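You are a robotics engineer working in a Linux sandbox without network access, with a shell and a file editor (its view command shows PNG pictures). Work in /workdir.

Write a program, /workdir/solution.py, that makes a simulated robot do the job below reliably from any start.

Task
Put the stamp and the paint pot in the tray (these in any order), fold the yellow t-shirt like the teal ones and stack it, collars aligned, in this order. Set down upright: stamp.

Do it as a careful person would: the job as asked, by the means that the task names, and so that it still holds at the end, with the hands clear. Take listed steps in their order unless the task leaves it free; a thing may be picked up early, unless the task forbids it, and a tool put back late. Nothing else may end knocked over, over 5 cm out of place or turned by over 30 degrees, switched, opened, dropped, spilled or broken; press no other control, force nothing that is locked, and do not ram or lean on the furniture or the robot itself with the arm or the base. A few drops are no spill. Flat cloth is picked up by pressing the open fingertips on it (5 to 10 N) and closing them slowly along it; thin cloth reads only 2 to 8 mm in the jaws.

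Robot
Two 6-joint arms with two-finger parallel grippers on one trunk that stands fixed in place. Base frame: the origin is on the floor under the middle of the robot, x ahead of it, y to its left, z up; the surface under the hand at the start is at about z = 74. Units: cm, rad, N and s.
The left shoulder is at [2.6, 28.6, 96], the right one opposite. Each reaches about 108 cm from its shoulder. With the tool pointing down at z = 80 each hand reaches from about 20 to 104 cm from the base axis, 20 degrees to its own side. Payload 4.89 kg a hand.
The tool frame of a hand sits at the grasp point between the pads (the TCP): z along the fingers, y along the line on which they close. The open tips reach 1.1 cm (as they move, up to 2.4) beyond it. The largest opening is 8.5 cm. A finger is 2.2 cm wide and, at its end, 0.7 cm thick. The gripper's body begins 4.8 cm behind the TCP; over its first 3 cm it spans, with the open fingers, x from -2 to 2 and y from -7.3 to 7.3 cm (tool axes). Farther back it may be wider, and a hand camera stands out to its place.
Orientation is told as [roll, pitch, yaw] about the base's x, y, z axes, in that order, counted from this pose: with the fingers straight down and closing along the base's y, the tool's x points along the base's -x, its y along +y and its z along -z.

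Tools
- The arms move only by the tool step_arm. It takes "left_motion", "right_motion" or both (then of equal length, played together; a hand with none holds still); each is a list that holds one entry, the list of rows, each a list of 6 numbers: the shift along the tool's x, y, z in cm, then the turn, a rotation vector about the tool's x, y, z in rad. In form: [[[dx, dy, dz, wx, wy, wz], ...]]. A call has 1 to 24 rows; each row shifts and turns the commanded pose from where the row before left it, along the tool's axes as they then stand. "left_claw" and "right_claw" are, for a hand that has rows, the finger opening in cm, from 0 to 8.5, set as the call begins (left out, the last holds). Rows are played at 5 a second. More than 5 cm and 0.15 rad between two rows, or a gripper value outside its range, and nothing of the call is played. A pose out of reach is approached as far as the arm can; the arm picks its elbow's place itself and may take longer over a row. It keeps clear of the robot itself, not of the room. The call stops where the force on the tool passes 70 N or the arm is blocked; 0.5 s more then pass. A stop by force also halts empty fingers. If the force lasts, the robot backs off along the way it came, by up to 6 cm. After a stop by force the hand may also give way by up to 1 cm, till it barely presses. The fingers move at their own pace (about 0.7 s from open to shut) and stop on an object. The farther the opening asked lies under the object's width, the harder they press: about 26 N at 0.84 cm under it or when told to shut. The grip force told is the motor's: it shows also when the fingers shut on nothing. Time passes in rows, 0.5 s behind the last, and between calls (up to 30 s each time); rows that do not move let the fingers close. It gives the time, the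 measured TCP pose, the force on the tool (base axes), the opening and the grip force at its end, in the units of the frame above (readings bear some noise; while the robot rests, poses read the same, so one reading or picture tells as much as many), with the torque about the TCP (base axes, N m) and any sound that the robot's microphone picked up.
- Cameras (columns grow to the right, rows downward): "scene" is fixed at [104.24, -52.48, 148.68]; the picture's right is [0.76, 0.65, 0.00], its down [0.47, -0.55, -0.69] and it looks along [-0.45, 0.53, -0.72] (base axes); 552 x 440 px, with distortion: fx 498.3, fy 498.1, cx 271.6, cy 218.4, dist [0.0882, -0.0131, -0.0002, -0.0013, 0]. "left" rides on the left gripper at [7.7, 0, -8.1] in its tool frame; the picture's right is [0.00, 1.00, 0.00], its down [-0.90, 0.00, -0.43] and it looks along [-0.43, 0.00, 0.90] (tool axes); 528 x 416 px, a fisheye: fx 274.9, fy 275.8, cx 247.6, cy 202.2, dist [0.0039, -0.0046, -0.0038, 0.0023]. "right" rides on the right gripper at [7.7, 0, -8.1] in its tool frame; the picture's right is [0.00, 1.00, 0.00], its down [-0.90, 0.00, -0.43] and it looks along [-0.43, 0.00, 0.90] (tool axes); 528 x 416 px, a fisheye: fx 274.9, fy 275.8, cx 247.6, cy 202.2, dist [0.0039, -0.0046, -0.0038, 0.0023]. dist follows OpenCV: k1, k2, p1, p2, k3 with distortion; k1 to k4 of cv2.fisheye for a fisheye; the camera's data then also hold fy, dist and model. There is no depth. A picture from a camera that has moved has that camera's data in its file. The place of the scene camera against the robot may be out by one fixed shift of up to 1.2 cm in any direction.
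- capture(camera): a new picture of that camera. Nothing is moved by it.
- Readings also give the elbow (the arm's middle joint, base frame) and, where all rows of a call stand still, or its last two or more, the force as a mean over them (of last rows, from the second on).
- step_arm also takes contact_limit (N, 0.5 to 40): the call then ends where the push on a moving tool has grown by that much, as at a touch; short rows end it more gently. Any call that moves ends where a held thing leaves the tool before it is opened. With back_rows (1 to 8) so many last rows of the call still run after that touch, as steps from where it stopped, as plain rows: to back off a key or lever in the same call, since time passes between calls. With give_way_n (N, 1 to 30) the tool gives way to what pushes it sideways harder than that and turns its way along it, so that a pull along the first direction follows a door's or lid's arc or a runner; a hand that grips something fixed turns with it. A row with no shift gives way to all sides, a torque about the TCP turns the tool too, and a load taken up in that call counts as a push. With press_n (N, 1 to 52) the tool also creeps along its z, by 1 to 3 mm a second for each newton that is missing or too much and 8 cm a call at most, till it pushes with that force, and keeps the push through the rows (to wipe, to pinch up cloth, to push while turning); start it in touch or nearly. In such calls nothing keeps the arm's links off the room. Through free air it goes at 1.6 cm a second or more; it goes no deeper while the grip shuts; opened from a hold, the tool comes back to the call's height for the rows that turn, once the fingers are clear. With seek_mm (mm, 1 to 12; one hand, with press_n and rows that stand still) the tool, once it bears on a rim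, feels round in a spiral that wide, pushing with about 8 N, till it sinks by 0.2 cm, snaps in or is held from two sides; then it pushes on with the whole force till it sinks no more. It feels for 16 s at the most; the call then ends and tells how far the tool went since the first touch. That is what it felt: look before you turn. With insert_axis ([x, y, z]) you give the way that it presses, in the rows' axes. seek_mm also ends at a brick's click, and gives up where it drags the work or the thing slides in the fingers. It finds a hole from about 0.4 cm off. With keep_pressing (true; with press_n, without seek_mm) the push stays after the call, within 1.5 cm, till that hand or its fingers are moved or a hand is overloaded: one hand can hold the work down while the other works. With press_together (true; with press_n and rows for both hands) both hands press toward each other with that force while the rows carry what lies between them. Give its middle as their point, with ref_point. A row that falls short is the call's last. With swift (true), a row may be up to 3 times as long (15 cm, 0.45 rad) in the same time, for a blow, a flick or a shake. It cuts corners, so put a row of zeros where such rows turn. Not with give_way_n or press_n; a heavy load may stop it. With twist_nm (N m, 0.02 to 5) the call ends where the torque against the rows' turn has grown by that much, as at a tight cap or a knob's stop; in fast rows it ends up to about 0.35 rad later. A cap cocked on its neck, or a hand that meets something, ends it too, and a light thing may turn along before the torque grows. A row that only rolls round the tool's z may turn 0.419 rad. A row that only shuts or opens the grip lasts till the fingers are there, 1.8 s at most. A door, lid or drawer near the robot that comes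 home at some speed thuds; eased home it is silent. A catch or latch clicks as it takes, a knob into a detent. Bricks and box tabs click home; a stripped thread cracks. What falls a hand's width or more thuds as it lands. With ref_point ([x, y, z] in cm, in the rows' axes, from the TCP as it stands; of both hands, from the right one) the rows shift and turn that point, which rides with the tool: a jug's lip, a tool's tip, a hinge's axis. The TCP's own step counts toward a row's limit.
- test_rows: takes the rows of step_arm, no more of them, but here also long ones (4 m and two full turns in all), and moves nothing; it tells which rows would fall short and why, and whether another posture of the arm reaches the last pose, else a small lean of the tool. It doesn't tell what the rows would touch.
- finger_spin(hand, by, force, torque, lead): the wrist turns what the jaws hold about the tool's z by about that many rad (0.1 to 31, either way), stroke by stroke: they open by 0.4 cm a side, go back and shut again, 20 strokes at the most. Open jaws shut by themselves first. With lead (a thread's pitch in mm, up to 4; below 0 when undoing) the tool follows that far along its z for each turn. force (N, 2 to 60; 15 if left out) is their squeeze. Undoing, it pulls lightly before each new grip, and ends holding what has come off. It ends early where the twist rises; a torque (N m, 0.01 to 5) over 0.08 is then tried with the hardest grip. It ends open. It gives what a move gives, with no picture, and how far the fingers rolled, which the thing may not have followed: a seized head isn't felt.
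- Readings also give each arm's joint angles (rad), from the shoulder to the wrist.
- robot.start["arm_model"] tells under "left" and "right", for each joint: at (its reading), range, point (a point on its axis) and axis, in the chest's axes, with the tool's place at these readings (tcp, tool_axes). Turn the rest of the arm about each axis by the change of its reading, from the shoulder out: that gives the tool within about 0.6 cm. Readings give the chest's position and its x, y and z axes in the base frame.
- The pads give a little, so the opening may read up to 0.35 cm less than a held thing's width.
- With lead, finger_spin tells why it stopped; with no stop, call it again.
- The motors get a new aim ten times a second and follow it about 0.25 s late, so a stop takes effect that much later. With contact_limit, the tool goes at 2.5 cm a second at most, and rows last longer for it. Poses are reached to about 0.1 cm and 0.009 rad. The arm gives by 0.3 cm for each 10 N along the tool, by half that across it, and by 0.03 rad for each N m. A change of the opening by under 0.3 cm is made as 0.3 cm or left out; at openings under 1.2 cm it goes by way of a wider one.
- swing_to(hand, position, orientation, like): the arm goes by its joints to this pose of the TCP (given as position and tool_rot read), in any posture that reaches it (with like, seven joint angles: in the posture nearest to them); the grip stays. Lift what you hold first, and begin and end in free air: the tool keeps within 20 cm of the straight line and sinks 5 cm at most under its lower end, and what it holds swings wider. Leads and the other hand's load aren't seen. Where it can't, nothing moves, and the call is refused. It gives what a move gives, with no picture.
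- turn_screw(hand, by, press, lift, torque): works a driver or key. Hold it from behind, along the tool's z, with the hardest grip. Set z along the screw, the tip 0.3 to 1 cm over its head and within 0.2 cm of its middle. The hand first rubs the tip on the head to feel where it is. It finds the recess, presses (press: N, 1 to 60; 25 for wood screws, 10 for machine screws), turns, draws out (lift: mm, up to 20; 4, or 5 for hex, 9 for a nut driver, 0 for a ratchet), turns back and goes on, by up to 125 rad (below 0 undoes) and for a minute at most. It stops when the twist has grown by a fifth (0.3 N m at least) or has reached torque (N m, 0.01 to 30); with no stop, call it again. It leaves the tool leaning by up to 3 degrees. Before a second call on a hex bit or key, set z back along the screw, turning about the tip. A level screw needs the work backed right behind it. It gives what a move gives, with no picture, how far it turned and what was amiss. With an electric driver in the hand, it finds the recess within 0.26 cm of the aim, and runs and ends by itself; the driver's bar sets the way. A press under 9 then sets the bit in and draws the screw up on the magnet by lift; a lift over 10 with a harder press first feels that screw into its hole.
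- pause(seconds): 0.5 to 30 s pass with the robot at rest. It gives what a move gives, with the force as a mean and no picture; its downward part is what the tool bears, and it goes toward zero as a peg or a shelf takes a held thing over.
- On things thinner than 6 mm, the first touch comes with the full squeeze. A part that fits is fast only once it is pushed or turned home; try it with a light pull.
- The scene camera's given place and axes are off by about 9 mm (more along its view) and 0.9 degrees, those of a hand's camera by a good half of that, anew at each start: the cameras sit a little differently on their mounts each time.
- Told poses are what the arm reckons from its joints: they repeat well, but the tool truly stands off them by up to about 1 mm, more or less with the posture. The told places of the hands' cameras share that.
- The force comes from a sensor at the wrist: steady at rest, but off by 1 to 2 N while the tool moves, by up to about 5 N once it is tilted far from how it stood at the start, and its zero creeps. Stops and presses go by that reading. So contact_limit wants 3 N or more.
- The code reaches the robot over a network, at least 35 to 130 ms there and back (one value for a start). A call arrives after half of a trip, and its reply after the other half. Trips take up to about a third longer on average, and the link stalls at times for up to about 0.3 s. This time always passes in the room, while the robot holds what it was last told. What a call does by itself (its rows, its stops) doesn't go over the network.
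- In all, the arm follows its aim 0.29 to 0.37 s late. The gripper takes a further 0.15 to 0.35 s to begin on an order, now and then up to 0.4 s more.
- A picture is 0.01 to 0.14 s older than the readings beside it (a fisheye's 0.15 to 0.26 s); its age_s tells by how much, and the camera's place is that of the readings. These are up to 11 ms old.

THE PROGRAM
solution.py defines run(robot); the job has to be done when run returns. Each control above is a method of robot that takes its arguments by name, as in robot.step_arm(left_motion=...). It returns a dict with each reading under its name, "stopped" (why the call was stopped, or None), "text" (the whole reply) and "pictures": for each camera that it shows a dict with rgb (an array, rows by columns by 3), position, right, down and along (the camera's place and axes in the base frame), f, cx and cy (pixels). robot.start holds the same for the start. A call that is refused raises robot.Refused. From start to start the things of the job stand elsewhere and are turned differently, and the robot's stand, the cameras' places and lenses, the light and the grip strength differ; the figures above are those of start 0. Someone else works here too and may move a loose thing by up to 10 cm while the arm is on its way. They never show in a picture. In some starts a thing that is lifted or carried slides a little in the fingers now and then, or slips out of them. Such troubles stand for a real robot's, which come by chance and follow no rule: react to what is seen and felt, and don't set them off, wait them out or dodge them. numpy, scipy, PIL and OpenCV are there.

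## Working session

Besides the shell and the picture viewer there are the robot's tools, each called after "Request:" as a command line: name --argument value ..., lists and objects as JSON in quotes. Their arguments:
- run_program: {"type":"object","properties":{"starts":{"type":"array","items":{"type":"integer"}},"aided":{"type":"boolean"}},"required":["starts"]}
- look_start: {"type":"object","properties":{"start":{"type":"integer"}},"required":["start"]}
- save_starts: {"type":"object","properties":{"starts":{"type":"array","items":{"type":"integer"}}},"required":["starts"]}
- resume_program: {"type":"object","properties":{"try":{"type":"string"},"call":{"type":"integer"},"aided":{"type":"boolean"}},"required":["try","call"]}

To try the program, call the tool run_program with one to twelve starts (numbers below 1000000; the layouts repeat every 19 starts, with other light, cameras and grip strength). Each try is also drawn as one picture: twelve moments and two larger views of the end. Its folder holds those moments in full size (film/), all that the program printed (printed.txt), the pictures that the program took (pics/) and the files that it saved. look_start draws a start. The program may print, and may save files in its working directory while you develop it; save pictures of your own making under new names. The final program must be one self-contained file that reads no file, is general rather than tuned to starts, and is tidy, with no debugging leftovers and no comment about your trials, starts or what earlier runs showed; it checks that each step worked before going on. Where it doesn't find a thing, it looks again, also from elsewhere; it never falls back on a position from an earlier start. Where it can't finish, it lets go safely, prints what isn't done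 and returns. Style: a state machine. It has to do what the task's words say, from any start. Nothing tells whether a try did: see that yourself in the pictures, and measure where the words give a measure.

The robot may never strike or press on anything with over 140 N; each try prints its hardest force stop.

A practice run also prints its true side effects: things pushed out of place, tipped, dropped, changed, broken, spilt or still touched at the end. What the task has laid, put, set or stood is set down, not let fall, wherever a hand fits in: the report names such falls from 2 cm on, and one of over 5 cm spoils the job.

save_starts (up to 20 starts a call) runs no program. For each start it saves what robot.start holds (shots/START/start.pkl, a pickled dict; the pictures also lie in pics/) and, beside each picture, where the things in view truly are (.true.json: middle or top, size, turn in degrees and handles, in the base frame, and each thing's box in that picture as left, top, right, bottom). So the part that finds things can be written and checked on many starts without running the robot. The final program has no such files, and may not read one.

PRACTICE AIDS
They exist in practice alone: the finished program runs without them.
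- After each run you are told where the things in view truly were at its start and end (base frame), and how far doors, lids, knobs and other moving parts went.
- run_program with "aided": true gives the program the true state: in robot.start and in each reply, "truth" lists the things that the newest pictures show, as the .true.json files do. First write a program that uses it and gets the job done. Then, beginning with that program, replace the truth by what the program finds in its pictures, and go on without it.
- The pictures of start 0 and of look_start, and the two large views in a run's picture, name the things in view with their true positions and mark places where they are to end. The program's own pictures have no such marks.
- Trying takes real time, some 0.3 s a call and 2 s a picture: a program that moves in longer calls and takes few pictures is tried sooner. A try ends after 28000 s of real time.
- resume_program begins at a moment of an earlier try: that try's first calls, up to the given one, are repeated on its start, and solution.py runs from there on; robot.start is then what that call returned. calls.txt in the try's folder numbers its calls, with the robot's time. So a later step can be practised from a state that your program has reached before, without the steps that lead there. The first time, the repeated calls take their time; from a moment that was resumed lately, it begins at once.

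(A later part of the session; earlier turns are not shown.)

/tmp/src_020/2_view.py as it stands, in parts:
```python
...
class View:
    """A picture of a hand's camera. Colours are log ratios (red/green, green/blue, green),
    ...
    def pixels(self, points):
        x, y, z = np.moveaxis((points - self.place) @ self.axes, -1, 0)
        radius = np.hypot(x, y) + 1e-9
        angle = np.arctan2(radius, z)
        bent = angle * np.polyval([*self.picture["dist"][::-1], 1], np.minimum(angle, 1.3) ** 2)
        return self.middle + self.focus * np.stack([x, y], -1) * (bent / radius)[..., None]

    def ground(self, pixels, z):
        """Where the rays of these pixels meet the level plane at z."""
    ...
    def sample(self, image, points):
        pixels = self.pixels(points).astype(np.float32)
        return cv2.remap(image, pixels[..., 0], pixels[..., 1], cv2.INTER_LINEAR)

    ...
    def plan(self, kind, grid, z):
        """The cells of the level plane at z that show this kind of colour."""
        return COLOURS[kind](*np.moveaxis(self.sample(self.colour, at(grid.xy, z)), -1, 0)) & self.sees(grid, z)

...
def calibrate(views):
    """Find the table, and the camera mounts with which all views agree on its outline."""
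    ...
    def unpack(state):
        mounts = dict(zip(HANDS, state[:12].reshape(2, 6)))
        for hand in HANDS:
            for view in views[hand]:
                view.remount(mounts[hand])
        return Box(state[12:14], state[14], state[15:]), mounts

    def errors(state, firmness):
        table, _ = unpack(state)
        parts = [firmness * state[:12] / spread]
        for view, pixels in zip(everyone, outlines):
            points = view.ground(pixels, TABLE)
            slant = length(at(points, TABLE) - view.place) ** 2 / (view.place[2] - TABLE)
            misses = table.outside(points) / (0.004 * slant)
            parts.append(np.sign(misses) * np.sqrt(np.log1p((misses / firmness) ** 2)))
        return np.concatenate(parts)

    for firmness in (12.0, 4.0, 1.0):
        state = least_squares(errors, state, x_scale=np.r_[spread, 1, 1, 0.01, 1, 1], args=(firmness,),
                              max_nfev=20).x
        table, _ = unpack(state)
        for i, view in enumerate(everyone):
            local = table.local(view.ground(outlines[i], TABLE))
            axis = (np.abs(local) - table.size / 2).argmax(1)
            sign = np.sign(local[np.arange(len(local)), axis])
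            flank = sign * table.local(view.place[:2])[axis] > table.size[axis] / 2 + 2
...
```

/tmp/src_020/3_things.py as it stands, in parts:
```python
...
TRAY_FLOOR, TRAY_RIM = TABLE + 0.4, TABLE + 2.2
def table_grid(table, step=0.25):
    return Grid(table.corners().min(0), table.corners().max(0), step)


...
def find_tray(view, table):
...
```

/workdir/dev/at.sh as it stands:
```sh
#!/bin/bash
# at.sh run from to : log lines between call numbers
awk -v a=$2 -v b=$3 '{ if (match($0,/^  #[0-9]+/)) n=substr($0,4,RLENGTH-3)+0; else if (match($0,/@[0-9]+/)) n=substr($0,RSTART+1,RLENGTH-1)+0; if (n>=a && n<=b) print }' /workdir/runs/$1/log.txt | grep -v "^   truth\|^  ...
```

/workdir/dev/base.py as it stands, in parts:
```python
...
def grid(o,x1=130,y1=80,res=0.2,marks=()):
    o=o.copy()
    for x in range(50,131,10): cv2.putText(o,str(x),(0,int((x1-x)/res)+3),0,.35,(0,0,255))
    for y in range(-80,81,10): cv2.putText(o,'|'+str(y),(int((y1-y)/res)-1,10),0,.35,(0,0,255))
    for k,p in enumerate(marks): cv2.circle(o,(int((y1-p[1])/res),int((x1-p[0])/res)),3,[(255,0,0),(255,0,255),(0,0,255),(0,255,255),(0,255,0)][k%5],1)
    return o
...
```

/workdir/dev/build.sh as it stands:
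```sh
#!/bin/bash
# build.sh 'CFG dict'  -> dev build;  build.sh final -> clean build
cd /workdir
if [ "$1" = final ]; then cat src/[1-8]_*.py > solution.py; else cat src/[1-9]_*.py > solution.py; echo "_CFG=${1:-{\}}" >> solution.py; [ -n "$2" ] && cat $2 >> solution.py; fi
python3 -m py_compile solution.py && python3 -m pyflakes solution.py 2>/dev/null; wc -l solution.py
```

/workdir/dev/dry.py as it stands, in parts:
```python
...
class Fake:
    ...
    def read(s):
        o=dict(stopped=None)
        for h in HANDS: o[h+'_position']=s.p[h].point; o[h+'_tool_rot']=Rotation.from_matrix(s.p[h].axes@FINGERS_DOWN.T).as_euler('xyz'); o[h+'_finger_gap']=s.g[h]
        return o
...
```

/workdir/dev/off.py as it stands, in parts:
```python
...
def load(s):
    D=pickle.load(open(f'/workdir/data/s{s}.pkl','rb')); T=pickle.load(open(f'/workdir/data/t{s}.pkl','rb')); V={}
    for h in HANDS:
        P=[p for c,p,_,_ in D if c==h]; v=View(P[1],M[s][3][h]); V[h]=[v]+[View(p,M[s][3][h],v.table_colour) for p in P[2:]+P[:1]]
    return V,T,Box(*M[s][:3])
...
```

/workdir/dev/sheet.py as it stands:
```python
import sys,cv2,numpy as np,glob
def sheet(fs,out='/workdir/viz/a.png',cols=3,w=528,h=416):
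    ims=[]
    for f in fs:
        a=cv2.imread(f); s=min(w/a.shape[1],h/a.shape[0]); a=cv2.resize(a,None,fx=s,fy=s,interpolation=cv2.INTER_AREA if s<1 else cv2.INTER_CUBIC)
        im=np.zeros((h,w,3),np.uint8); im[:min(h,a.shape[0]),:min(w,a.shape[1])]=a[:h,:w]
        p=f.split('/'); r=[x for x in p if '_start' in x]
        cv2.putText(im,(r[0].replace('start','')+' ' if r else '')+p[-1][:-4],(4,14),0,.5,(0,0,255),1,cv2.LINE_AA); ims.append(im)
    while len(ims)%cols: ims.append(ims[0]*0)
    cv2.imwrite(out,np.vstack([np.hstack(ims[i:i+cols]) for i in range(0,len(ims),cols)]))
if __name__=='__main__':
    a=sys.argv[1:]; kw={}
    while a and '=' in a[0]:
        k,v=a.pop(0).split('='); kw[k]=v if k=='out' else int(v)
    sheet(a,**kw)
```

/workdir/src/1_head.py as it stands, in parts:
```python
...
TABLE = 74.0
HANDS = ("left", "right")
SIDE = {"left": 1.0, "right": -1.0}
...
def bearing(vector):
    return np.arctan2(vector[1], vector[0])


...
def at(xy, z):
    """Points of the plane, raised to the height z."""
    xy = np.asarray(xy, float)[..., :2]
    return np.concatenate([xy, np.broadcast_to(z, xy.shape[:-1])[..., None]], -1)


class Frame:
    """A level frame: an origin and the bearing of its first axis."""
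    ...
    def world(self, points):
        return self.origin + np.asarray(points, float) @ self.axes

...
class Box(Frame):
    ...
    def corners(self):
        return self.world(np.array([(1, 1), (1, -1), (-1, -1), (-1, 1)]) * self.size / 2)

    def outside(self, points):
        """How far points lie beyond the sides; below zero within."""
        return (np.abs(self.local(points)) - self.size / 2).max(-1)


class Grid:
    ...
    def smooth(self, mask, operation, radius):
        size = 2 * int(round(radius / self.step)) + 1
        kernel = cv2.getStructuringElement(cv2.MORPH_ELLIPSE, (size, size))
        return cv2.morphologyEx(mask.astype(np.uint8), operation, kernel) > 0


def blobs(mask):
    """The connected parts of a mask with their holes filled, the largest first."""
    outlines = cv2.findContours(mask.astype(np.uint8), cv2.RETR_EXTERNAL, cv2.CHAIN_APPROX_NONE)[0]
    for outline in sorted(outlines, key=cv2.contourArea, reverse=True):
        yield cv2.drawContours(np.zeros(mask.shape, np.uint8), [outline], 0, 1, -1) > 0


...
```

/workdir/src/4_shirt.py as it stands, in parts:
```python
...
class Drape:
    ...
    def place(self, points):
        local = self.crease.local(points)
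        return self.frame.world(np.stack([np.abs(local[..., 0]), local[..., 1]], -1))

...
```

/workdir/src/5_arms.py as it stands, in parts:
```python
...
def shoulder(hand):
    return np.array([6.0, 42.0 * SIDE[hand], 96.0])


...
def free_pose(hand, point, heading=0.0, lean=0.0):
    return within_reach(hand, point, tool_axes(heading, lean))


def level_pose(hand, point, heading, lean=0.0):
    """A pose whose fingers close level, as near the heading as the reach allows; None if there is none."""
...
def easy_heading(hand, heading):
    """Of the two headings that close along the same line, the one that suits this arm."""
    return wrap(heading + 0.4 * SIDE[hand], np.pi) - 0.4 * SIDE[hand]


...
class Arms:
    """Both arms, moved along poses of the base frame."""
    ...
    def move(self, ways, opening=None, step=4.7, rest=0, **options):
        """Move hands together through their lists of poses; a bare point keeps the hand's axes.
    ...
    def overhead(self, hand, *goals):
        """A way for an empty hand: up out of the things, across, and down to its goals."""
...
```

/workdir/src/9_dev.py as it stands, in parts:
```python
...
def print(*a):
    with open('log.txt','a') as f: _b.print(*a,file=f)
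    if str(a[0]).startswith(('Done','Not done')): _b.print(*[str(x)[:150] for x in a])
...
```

View /workdir/viz/a.png

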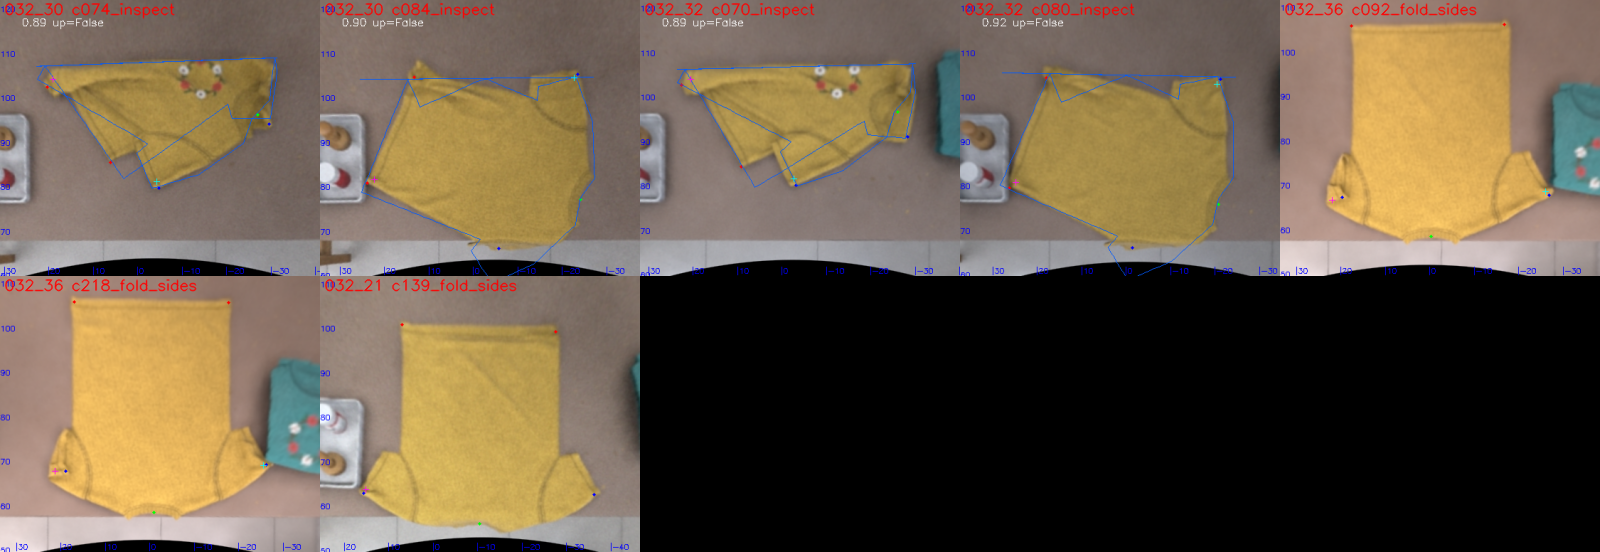

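```bash
cd /workdir && cat > dev/fq.py <<'E'
import sys,glob,cv2,numpy as np
rows=[]
for run in sys.argv[1:]:
    cs=sorted(glob.glob(run+'/c*_*.png')); fh=[i for i,c in enumerate(cs) if 'fold_half' in c]
    if not fh: continue
    e=fh[-1]; s=max(i for i in range(e) if 'inspect' in cs[i]); fs=[c for c in cs[s:e] if 'fold_sides' in c]
    cp=[c for c in cs[e:] if 'check_packet' in c][:1]; ck=[c for c in cs[e:] if 'check_stack' in c][:2]
    sel=[fs[0],fs[1] if len(fs)>1 else None,cs[e]]+cp+ck; ims=[]
    for f in (sel+[None]*6)[:6]:
        w=330 if len(ims)==0 else 210
        if f is None: ims.append(np.zeros((300,w,3),np.uint8)); continue
        a=cv2.imread(f); b=a.astype(int); m=(b[...,1]-b[...,0]>55)&(b[...,2]>120); r,c=np.argwhere(m).T; cy,cx=[(np.percentile(v,1)+np.percentile(v,99))/2 for v in(r,c)]
        z=0.9 if len(ims)<3 else 1.1
        im=cv2.warpAffine(a,np.array([[z,0,w/2-z*cx],[0,z,150-z*cy]]),(w,300),flags=cv2.INTER_AREA)
        cv2.putText(im,run.split('start')[1]+' '+f.split('/')[-1][1:-4],(3,295),0,.42,(255,255,255),1,cv2.LINE_AA); ims.append(im)
    rows.append(np.hstack(ims))
cv2.imwrite('/workdir/viz/a.png',np.vstack(rows))
E
python3 dev/fq.py runs/032_start{19,24,25,28,33,34,37}; grep "flat\|packet \|misses" runs/032_start*/log.txt | grep -v == | sed 's/runs.032_start//; s/.log.txt://' | cut -c1-130
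```

```text
19   flat 35.4 35.6 [18.4 18.9] -1.0
19   packet [83.  -4.7] [22.6 21. ] 0 fill 0.98 stray 0.8 excess [-1.7 -0.6] print [-2.7  0. ]
20   flat 34.9 35.0 [19. 19.] 2.0
20   flat 33.5 34.0 [17.4  9.9] 3.0
21   flat 35.0 35.4 [19.  19.2] -1.0
24   flat 34.8 35.2 [19.  18.9] 0.0
24   packet [ 79.2 -11.5] [24.7 21.2] 3 fill 0.99 stray 0.8 excess [ 0.3 -0.3] print [-2.9  0.8]
25   flat 35.0 35.4 [19.2 18.6] 1.0
25   packet [82.8 14.3] [23.9 23.4] 0 fill 0.95 stray 1.5 excess [-0.5  1.9] print [-3.8  1.7]
25   packet [82.8 14.3] [23.8 23.2] 1 fill 0.95 stray 1.4 excess [-0.5  1.7] print [-3.9  1.6]
25   packet [ 78.5 -19.9] [23.5 23.2] 17 fill 0.95 stray 1.1 excess [-0.9  1.7] print [-3.   1.9]
25   misses [[-3.3, 2.2], [-0.1, 0.7], [0.9, -2.4], [-2.2, -0.9]]
25   packet [ 78.5 -19.8] [23.6 23.3] 17 fill 0.95 stray 1.2 excess [-0.7  1.7] print [-3.1  1.9]
25   packet [ 79.2 -19.4] [24.4 24.2] 14 fill 0.94 stray 1.1 excess [0.1 2.6] print [-3.   1.7]
25   misses [[-1.5, 2.6], [0.5, 0.0], [0.5, -2.0], [-1.5, 0.5]]
28   flat 35.0 35.2 [19.3 18.9] 1.0
28   packet [83.  -1.3] [22.8 21.5] 2 fill 0.96 stray 0.8 excess [-1.3  0.1] print [-2.2  1. ]
33   flat 34.9 35.1 [20.5 20.7] 2.0
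33   packet [87.6 -1.4] [22.4 19.6] 3 fill 0.96 stray 0.9 excess [-1.8 -1.5] print [-2.3  0.5]
34   flat 34.8 35.2 [19.1 19.5] 2.0
34   packet [82.4 -2.4] [23.4 20.7] 3 fill 0.98 stray 1.0 excess [-0.9 -0.6] print [-3.2  1. ]
34   packet [82.4 -2.4] [23.3 20.7] 2 fill 0.99 stray 0.8 excess [-0.9 -0.7] print [-3.2  1. ]
34   packet [ 82.1 -38.8] [23.2 20.5] 26 fill 1.0 stray 0.7 excess [-1.  -0.9] print [-2.9  0.6]
34   misses [[-0.7, -0.5], [-0.4, 0.4], [0.6, 0.1], [0.3, -0.8]]
36   flat 35.0 35.2 [18.5 19.4] -0.0
36   flat 35.0 35.2 [18.7 18.8] 1.0
37   flat 35.8 36.0 [18.8 18. ] 2.0
37   flat 35.4 35.6 [18.8 19.4] 1.0
37   packet [83.  -2.7] [24.  22.1] -1 fill 0.98 stray 1.0 excess [-0.7  0.2] print [-3.6  0.9]
```

View /workdir/viz/a.png

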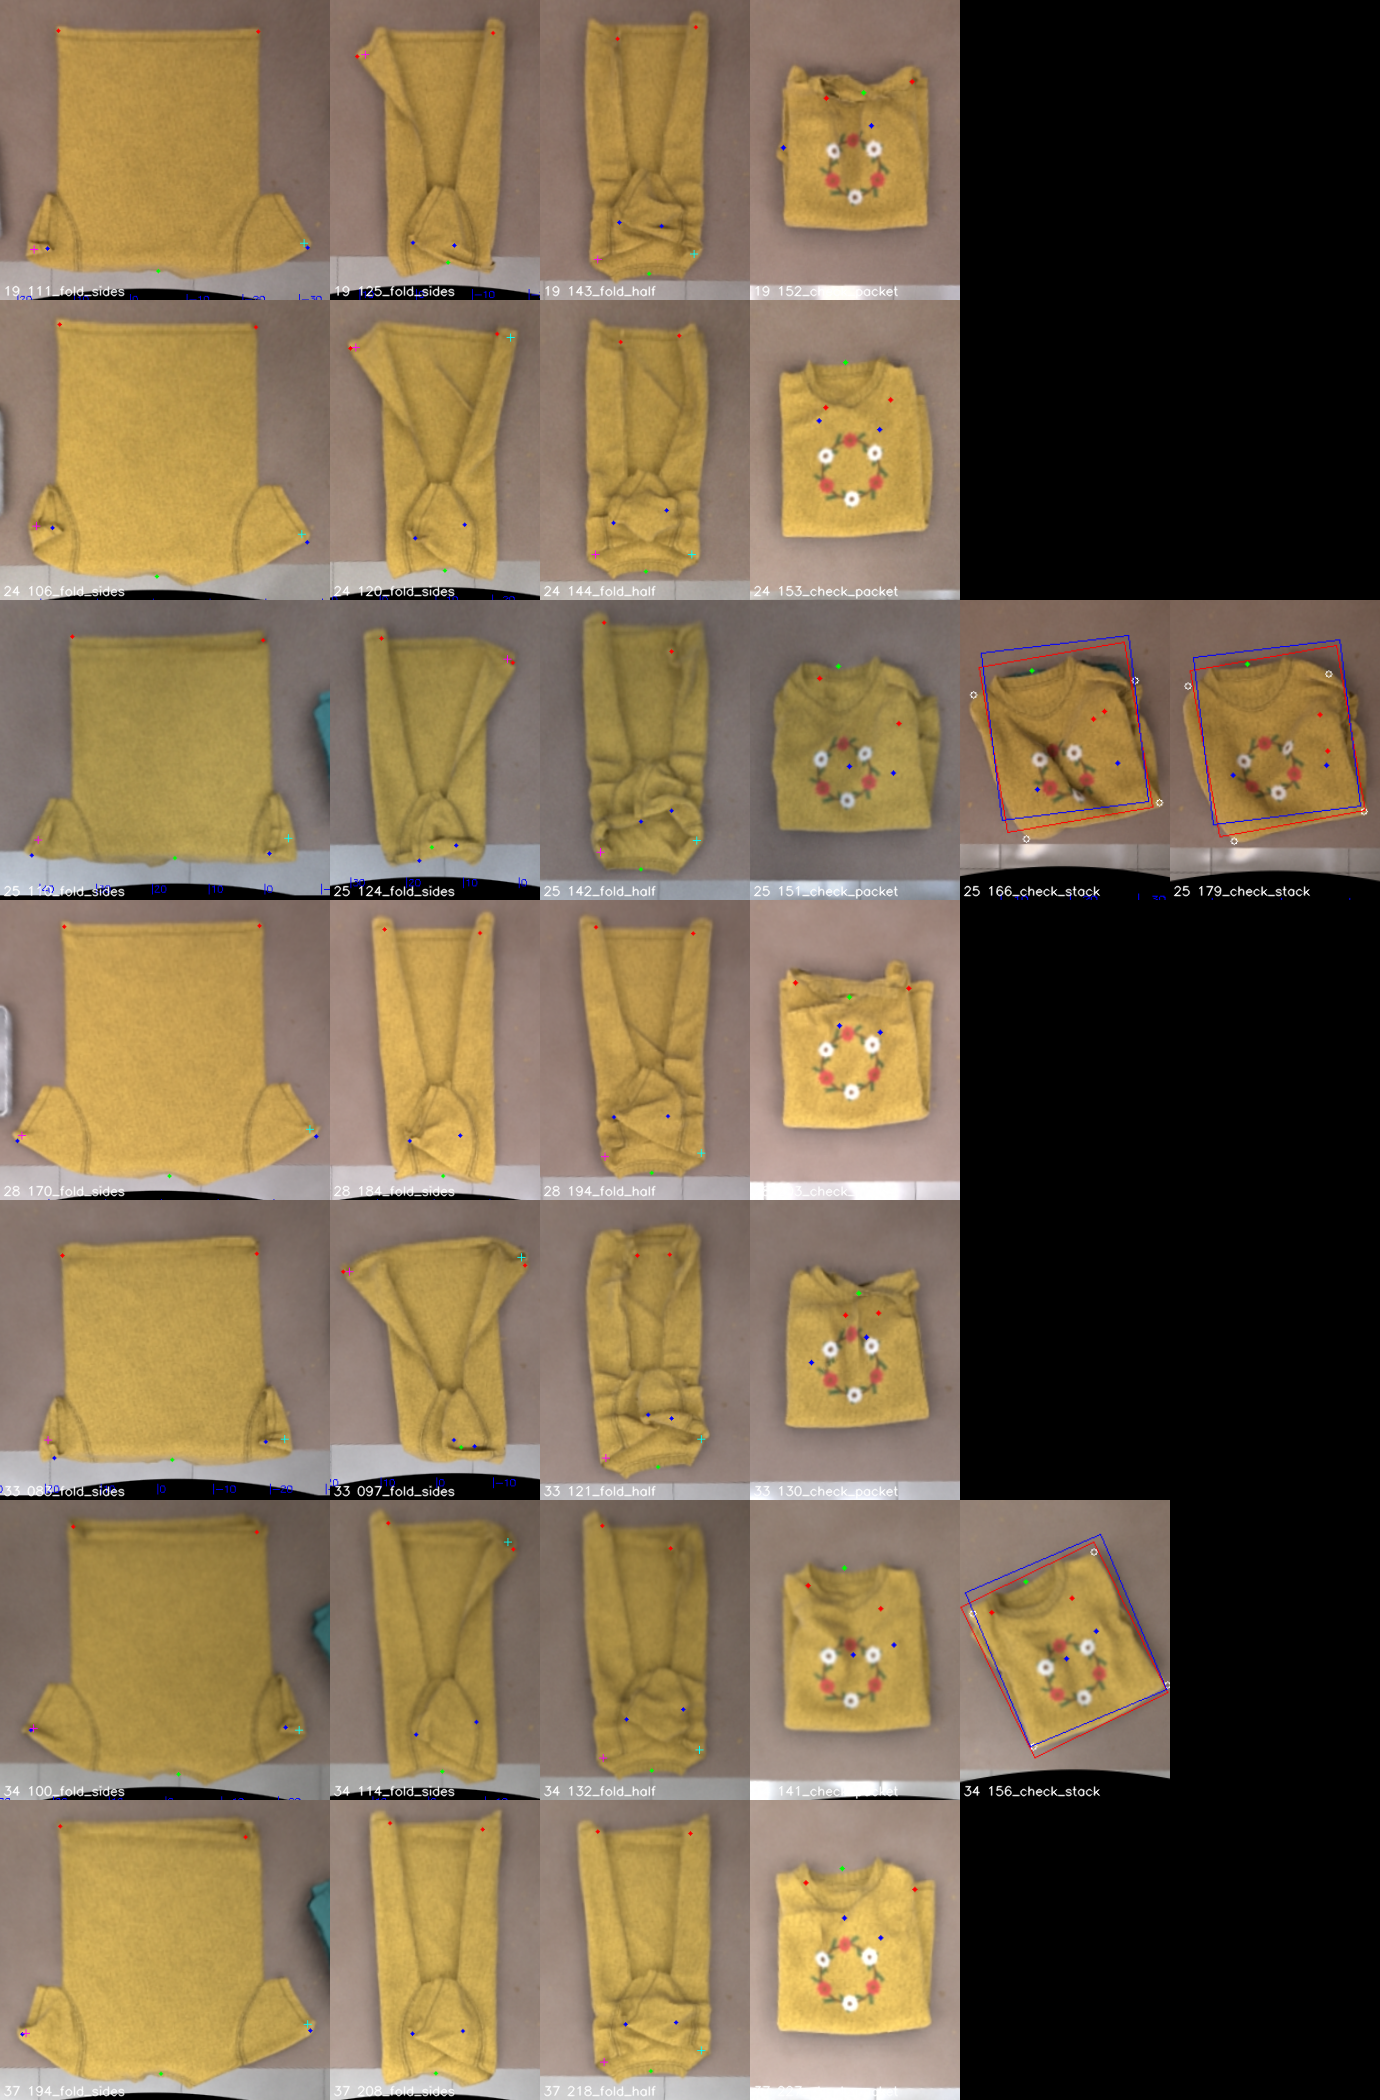

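```bash
cd /workdir && python3 - <<'E'
import pickle,numpy as np
M=pickle.load(open('data/cal.pkl','rb'))
for k in range(19):
    o,a,s=M[k][:3]; print(k,'x %.0f..%.0f y %.0f..%.0f'%(o[0]-s[0]/2,o[0]+s[0]/2,o[1]-s[1]/2,o[1]+s[1]/2),end=' | ')
E
echo; for s in 25 32 34; do n=$(grep -B8 -m1 "not between" runs/032_start$s/log.txt | grep "== put" | tail -1 | sed -E 's/.*@([0-9]+).*/\1/'); dev/at.sh 032_start$s $n $((n+6)) F | grep -v "==" | head -6; done; python3 dev/sheet.py cols=4 w=400 h=315 $(ls runs/032_start25/pics/*left.png | sed -n '2,3p') $(ls runs/032_start36/pics/*left.png | sed -n '2,3p')
```

```text
0 x 63..133 y -75..55 | 1 x 58..128 y -40..90 | 2 x 58..128 y -80..50 | 3 x 58..128 y -60..70 | 4 x 58..128 y -40..90 | 5 x 58..128 y -80..50 | 6 x 63..133 y -45..85 | 7 x 58..128 y -80..50 | 8 x 58..128 y -70..60 | 9 x 63..133 y -70..60 | 10 x 63..133 y -60..70 | 11 x 68..138 y -90..40 | 12 x 58..128 y -70..60 | 13 x 68..138 y -70..60 | 14 x 68..138 y -65..65 | 15 x 63..133 y -60..70 | 16 x 58..128 y -70..60 | 17 x 58..128 y -60..70 | 18 x 63..133 y -65..65 | 
 #32 l [72.9 44.6 88.4] F[-0.3 -0.3 0.7] g8.5 r [56. -20. 106.] F[0.4 -0.4 0.6] g8.5 
 #34 l [73.1 44.7 84.4] F[0. -0.1 0.6] g5.63 
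 #35 l [73.1 44.7 78.4] F[0.2 0.4 -0.9] g5.63 contact_limit 
 #36 l [73.1 44.7 78.4] F[0.4 0.2 -0.7] g0.0 
put_away: the stamp is not between the fingers
 #37 l [73.1 44.7 78.4] F[0.4 0.3 -0.5] g3.01 
 #14 l [85. 9.3 88.4] F[0. 0.2 -0.7] g8.53 r [56.1 -24.6 106.1] F[0.4 0.3 -0.6] g8.53 
 #16 l [84.9 9.2 84.5] F[0.5 -0.4 -0.2] g5.63 
 #17 l [84.9 9.3 78.5] F[0.3 0.8 -0.3] g5.63 contact_limit 
 #18 l [84.9 9.3 78.5] F[0.4 0.7 -0.3] g0.0 
put_away: the stamp is not between the fingers
 #19 l [84.9 9.3 78.5] F[0.4 0.7 -0.2] g2.99 
 #25 l [70.2 31.5 88.4] F[-0.3 -0.1 0.4] g8.51 r [56.1 -19.9 106.] F[-0.3 -0.3 0.1] g8.51 
 #27 l [70.2 31.5 84.4] F[-0.1 0.3 0.4] g5.63 
 #28 l [70.1 31.5 78.4] F[-0.5 0. 0.3] g5.63 contact_limit 
 #29 l [70.1 31.5 78.4] F[-0.6 -0.2 0.4] g0.0 
put_away: the stamp is not between the fingers
 #30 l [70.1 31.5 78.4] F[-0.6 -0.3 0.3] g3.01 
```

View /workdir/viz/a.png

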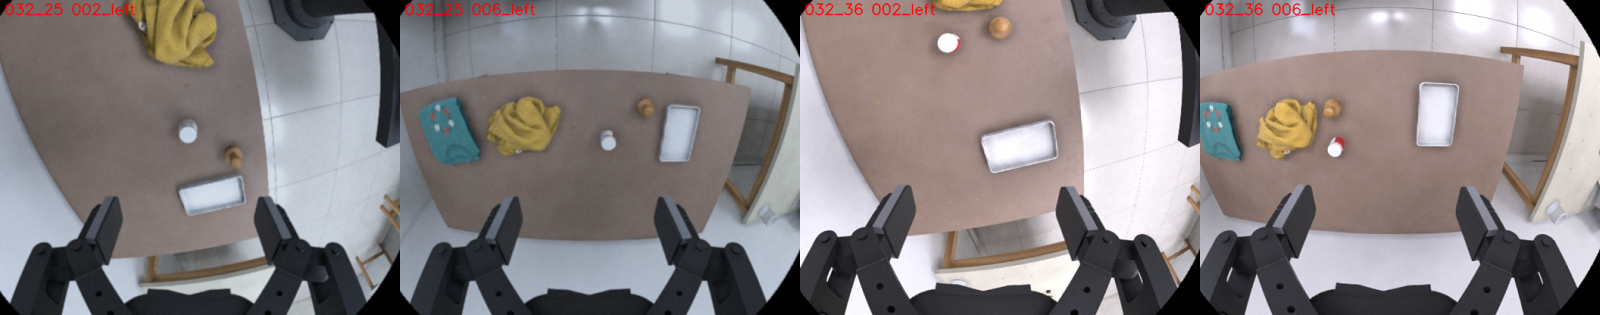

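```bash
cd /workdir && cat > dev/sv.py <<'E'
import sys,glob,pickle
exec(''.join(open(f).read() for f in sorted(glob.glob('/workdir/src/[1-5]_*.py'))))
np.set_printoptions(suppress=True,linewidth=200,precision=2)
for run in sys.argv[1:]:
    fs=sorted(glob.glob(run+'/v*.pkl'))[:6]; views={'left':[],'right':[]}; tc=dict(left=None,right=None)
    for i,f in enumerate(fs):
        h=HANDS[i%2]; p=pickle.load(open(f,'rb'))[0]; v=View(p,np.zeros(6),tc[h]); tc[h]=v.table_colour; views[h].append(v)
    table,m=calibrate(views); print(run,table.corners()[[0,2]].ravel(),[v.table_colour for v in views['left']][1])
    for v in views['left']:
        t=find_tray(v,table); grid,z=table_grid(table),TRAY_RIM-.6
        pale=v.plan('grey',grid,z)|v.plan('wood',grid,z)|v.plan('red',grid,z); pale&=table.outside(v.ground(v.pixels(at(grid.xy,z)),TABLE))<-0.7
        print('  ',t and (t.origin,t.size),[(grid.xy[b].mean(0).round(),int(b.sum()/16),round(pale[b].mean(),2)) for b in list(blobs(grid.smooth(pale,cv2.MORPH_CLOSE,.75)))[:2]])
    T=[t for t in pickle.load(open(fs[2],'rb'))[3] if t['name']=='tray']
    if T: v=views['left'][1]; print('   tray colour',v.sample(v.colour,np.array([[T[0]['centre']]],float)))
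E
python3 dev/sv.py runs/032_start25 runs/032_start36 runs/032_start37
```

```text
runs/032_start25 [133.13  53.05  63.17 -44.88] [0.09 0.03 4.65]
   None [(array([73., 46.]), 26, np.float64(0.97)), (array([83., 36.]), 23, np.float64(0.99))]
   None [(array([ 81., -21.]), 554, np.float64(0.14)), (array([74., 45.]), 24, np.float64(0.97))]
   None [(array([ 84., -23.]), 39, np.float64(1.0)), (array([83., 33.]), 18, np.float64(1.0))]Traceback (most recent call last):
  File "/workdir/dev/sv.py", line 14, in <module>
    if T: v=views['left'][1]; print('   tray colour',v.sample(v.colour,np.array([[T[0]['centre']]],float)))
                                                                                  ~~~~^^^^^^^^^^
KeyError: 'centre'
```

```bash
cd /workdir && python3 - <<'E'
p='src/2_view.py'; s=open(p).read()
old=s[s.index("        table, _ = unpack(state)\n        for i, view in enumerate(everyone):"):]
new='''        table, _ = unpack(state)
        ends = [-table.size[1] / 2, table.size[1] / 2]
        for i, view in enumerate(everyone):
            local = table.local(view.ground(outlines[i], TABLE))
            axis = (np.abs(local) - table.size / 2).argmax(1)
            sign = np.sign(local[np.arange(len(local)), axis])
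            flank = sign * table.local(view.place[:2])[axis] > table.size[axis] / 2 + 2
            outlines[i] = outlines[i][~flank]
            ends += list(local[np.abs(np.abs(local[:, 0]) - table.size[0] / 2) < 1, 1])
        # the table runs on at least as far as its long edges do
        low, high = np.percentile(ends, (0.5, 99.5))
        low, high = (end if abs(end) > abs(side) + 4 else side for end, side in zip((low, high), ends))
        state[12:14], state[16] = table.world((0, (low + high) / 2)), high - low
    return unpack(state)


'''
s=s.replace(old,new); open(p,'w').write(s)
s=open('dev/sv.py').read(); s=s[:s.index("    for v in views['left']:\n        t=find")].replace(",[v.table_colour for v in views['left']][1])",",[t is not None for t in (find_tray(v,table) for v in views['left'])],m['left'][:3])"); open('dev/sv.py','w').write(s)
E
python3 dev/sv.py runs/032_start*
```

```text
runs/032_start19 [133.54  54.93  62.85 -75.24] [False, True, True] [0.04 0.91 1.31]
runs/032_start20 [128.05  89.61  57.89 -39.94] [False, True, False] [ 0.67  0.08 -0.7 ]
runs/032_start21 [128.14  50.07  58.04 -80.11] [True, True, True] [ 0.51 -0.24 -0.45]
runs/032_start24 [127.81  50.4   58.34 -79.99] [True, True, True] [-0.35 -0.1  -1.07]
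runs/032_start25 [133.1   85.13  63.19 -45.04] [False, True, False] [ 0.03 -0.23 -0.71]
runs/032_start28 [132.71  59.89  63.23 -69.7 ] [True, True, True] [-0.16 -0.04 -0.43]
runs/032_start30 [138.03  39.79  68.23 -89.77] [True, False, True] [-0.01 -0.31  0.6 ]
runs/032_start32 [137.93  59.23  67.82 -69.83] [True, True, True] [ 0.25  0.16 -0.33]
runs/032_start33 [137.77  65.37  68.08 -64.88] [True, True, True] [-0.18  0.51 -0.52]
runs/032_start34 [133.18  69.79  62.76 -59.79] [True, True, True] [ 0.31 -0.21 -0.5 ]
runs/032_start36 [128.32  69.91  57.85 -60.  ] [True, True, False] [0.22 0.58 0.02]
runs/032_start37 [133.88  65.49  62.5  -65.45] [True, True, True] [0.33 0.25 0.18]
```

```bash
cd /workdir && cat > dev/xt.py <<'E'
def run(robot):
    arms=Arms(robot)
    arms.move({h:[free_pose(h,(60,SIDE[h]*30,112))] for h in HANDS})
    def rows(h,way):
        p=[arms.aim[h]]+way
        return [[[float(x) for x in [*(a.axes.T@(b.point-a.point)),*Rotation.from_matrix(a.axes.T@b.axes).as_rotvec()]] for a,b in zip(p,p[1:])]]
    for far in ((96,53),(102,18),(98,35),(100,0)):
      for lean,hd in ((0,.5),(.3,1.15),(.45,1.15),(.45,1.5)):
        out=[]
        for c in range(0,24,3):
            far=np.array(far,float); f=Frame(far,bearing(far-shoulder('left')[:2])); near=f.world((-33,-c))
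            P=dict(left=level_pose('left',at(far,76.9),easy_heading('left',bearing(far-near))),right=level_pose('right',at(near,76.9),f.angle+hd,lean))
            if None in P.values(): out.append('?'); continue
            t=robot.test_rows(**{h+'_motion':rows(h,arms.overhead(h,P[h])[1:]) for h in HANDS})['text']
            out.append('.' if 'short' not in t else 'X' if 'other arm' in t else 'r')
        _b.print(far,lean,hd,''.join(out))
E
dev/build.sh "{}" dev/xt.py
```

```text
1606 solution.py
```

Request:
run_program --starts '[1]' --aided true

```text
start 1: the program ran to its end; ended at 14 s after 121 calls; force stops 0; side effects: none; picture: runs/033_start1/film.png
truly, at the start (base frame, cm): stamp middle [84.9, 32.8, 77.1], turned 99.0 degrees; tray top [76.0, 62.0, 74.4], turned -90.0 degrees; paint pot middle [68.0, 41.4, 76.7], turned 71.0 degrees; yellow t-shirt middle [82.8, 15.7, 77.0], its own corners (two of the hem, then the upper outer ends) [[74.9, 14.4, 74.2], [82.9, 12.6, 74.5], [85.1, 7.4, 74.1], [74.1, 21.6, 74.1]], the middle of its top edge [92.8, 17.4, 74.9], 18% lying open
truly, at the end (base frame, cm): stamp middle [84.9, 32.8, 77.1], turned 99.0 degrees; tray top [76.0, 62.0, 74.4], turned -90.0 degrees; paint pot middle [68.0, 41.4, 76.7], turned 71.0 degrees; yellow t-shirt middle [82.8, 15.7, 77.0], its own corners (two of the hem, then the upper outer ends) [[74.9, 14.4, 74.2], [82.9, 12.6, 74.5], [85.1, 7.4, 74.1], [74.1, 21.6, 74.1]], the middle of its top edge [92.8, 17.4, 74.9], 18% lying open
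[96. 53.] 0 0.5 ??XXX...
[96. 53.] 0.3 1.15 ??......
[96. 53.] 0.45 1.15 ??......
[96. 53.] 0.45 1.5 ??X.....
[102.  18.] 0 0.5 .X......
[102.  18.] 0.3 1.15 ........
[102.  18.] 0.45 1.15 ........
[102.  18.] 0.45 1.5 ........
[98. 35.] 0 0.5 XXX.....
[98. 35.] 0.3 1.15 ........
[98. 35.] 0.45 1.15 ........
[98. 35.] 0.45 1.5 ........
[100.   0.] 0 0.5 XX.X....
[100.   0.] 0.3 1.15 .XX.....
[100.   0.] 0.45 1.15 X.......
[100.   0.] 0.45 1.5 XX......
```

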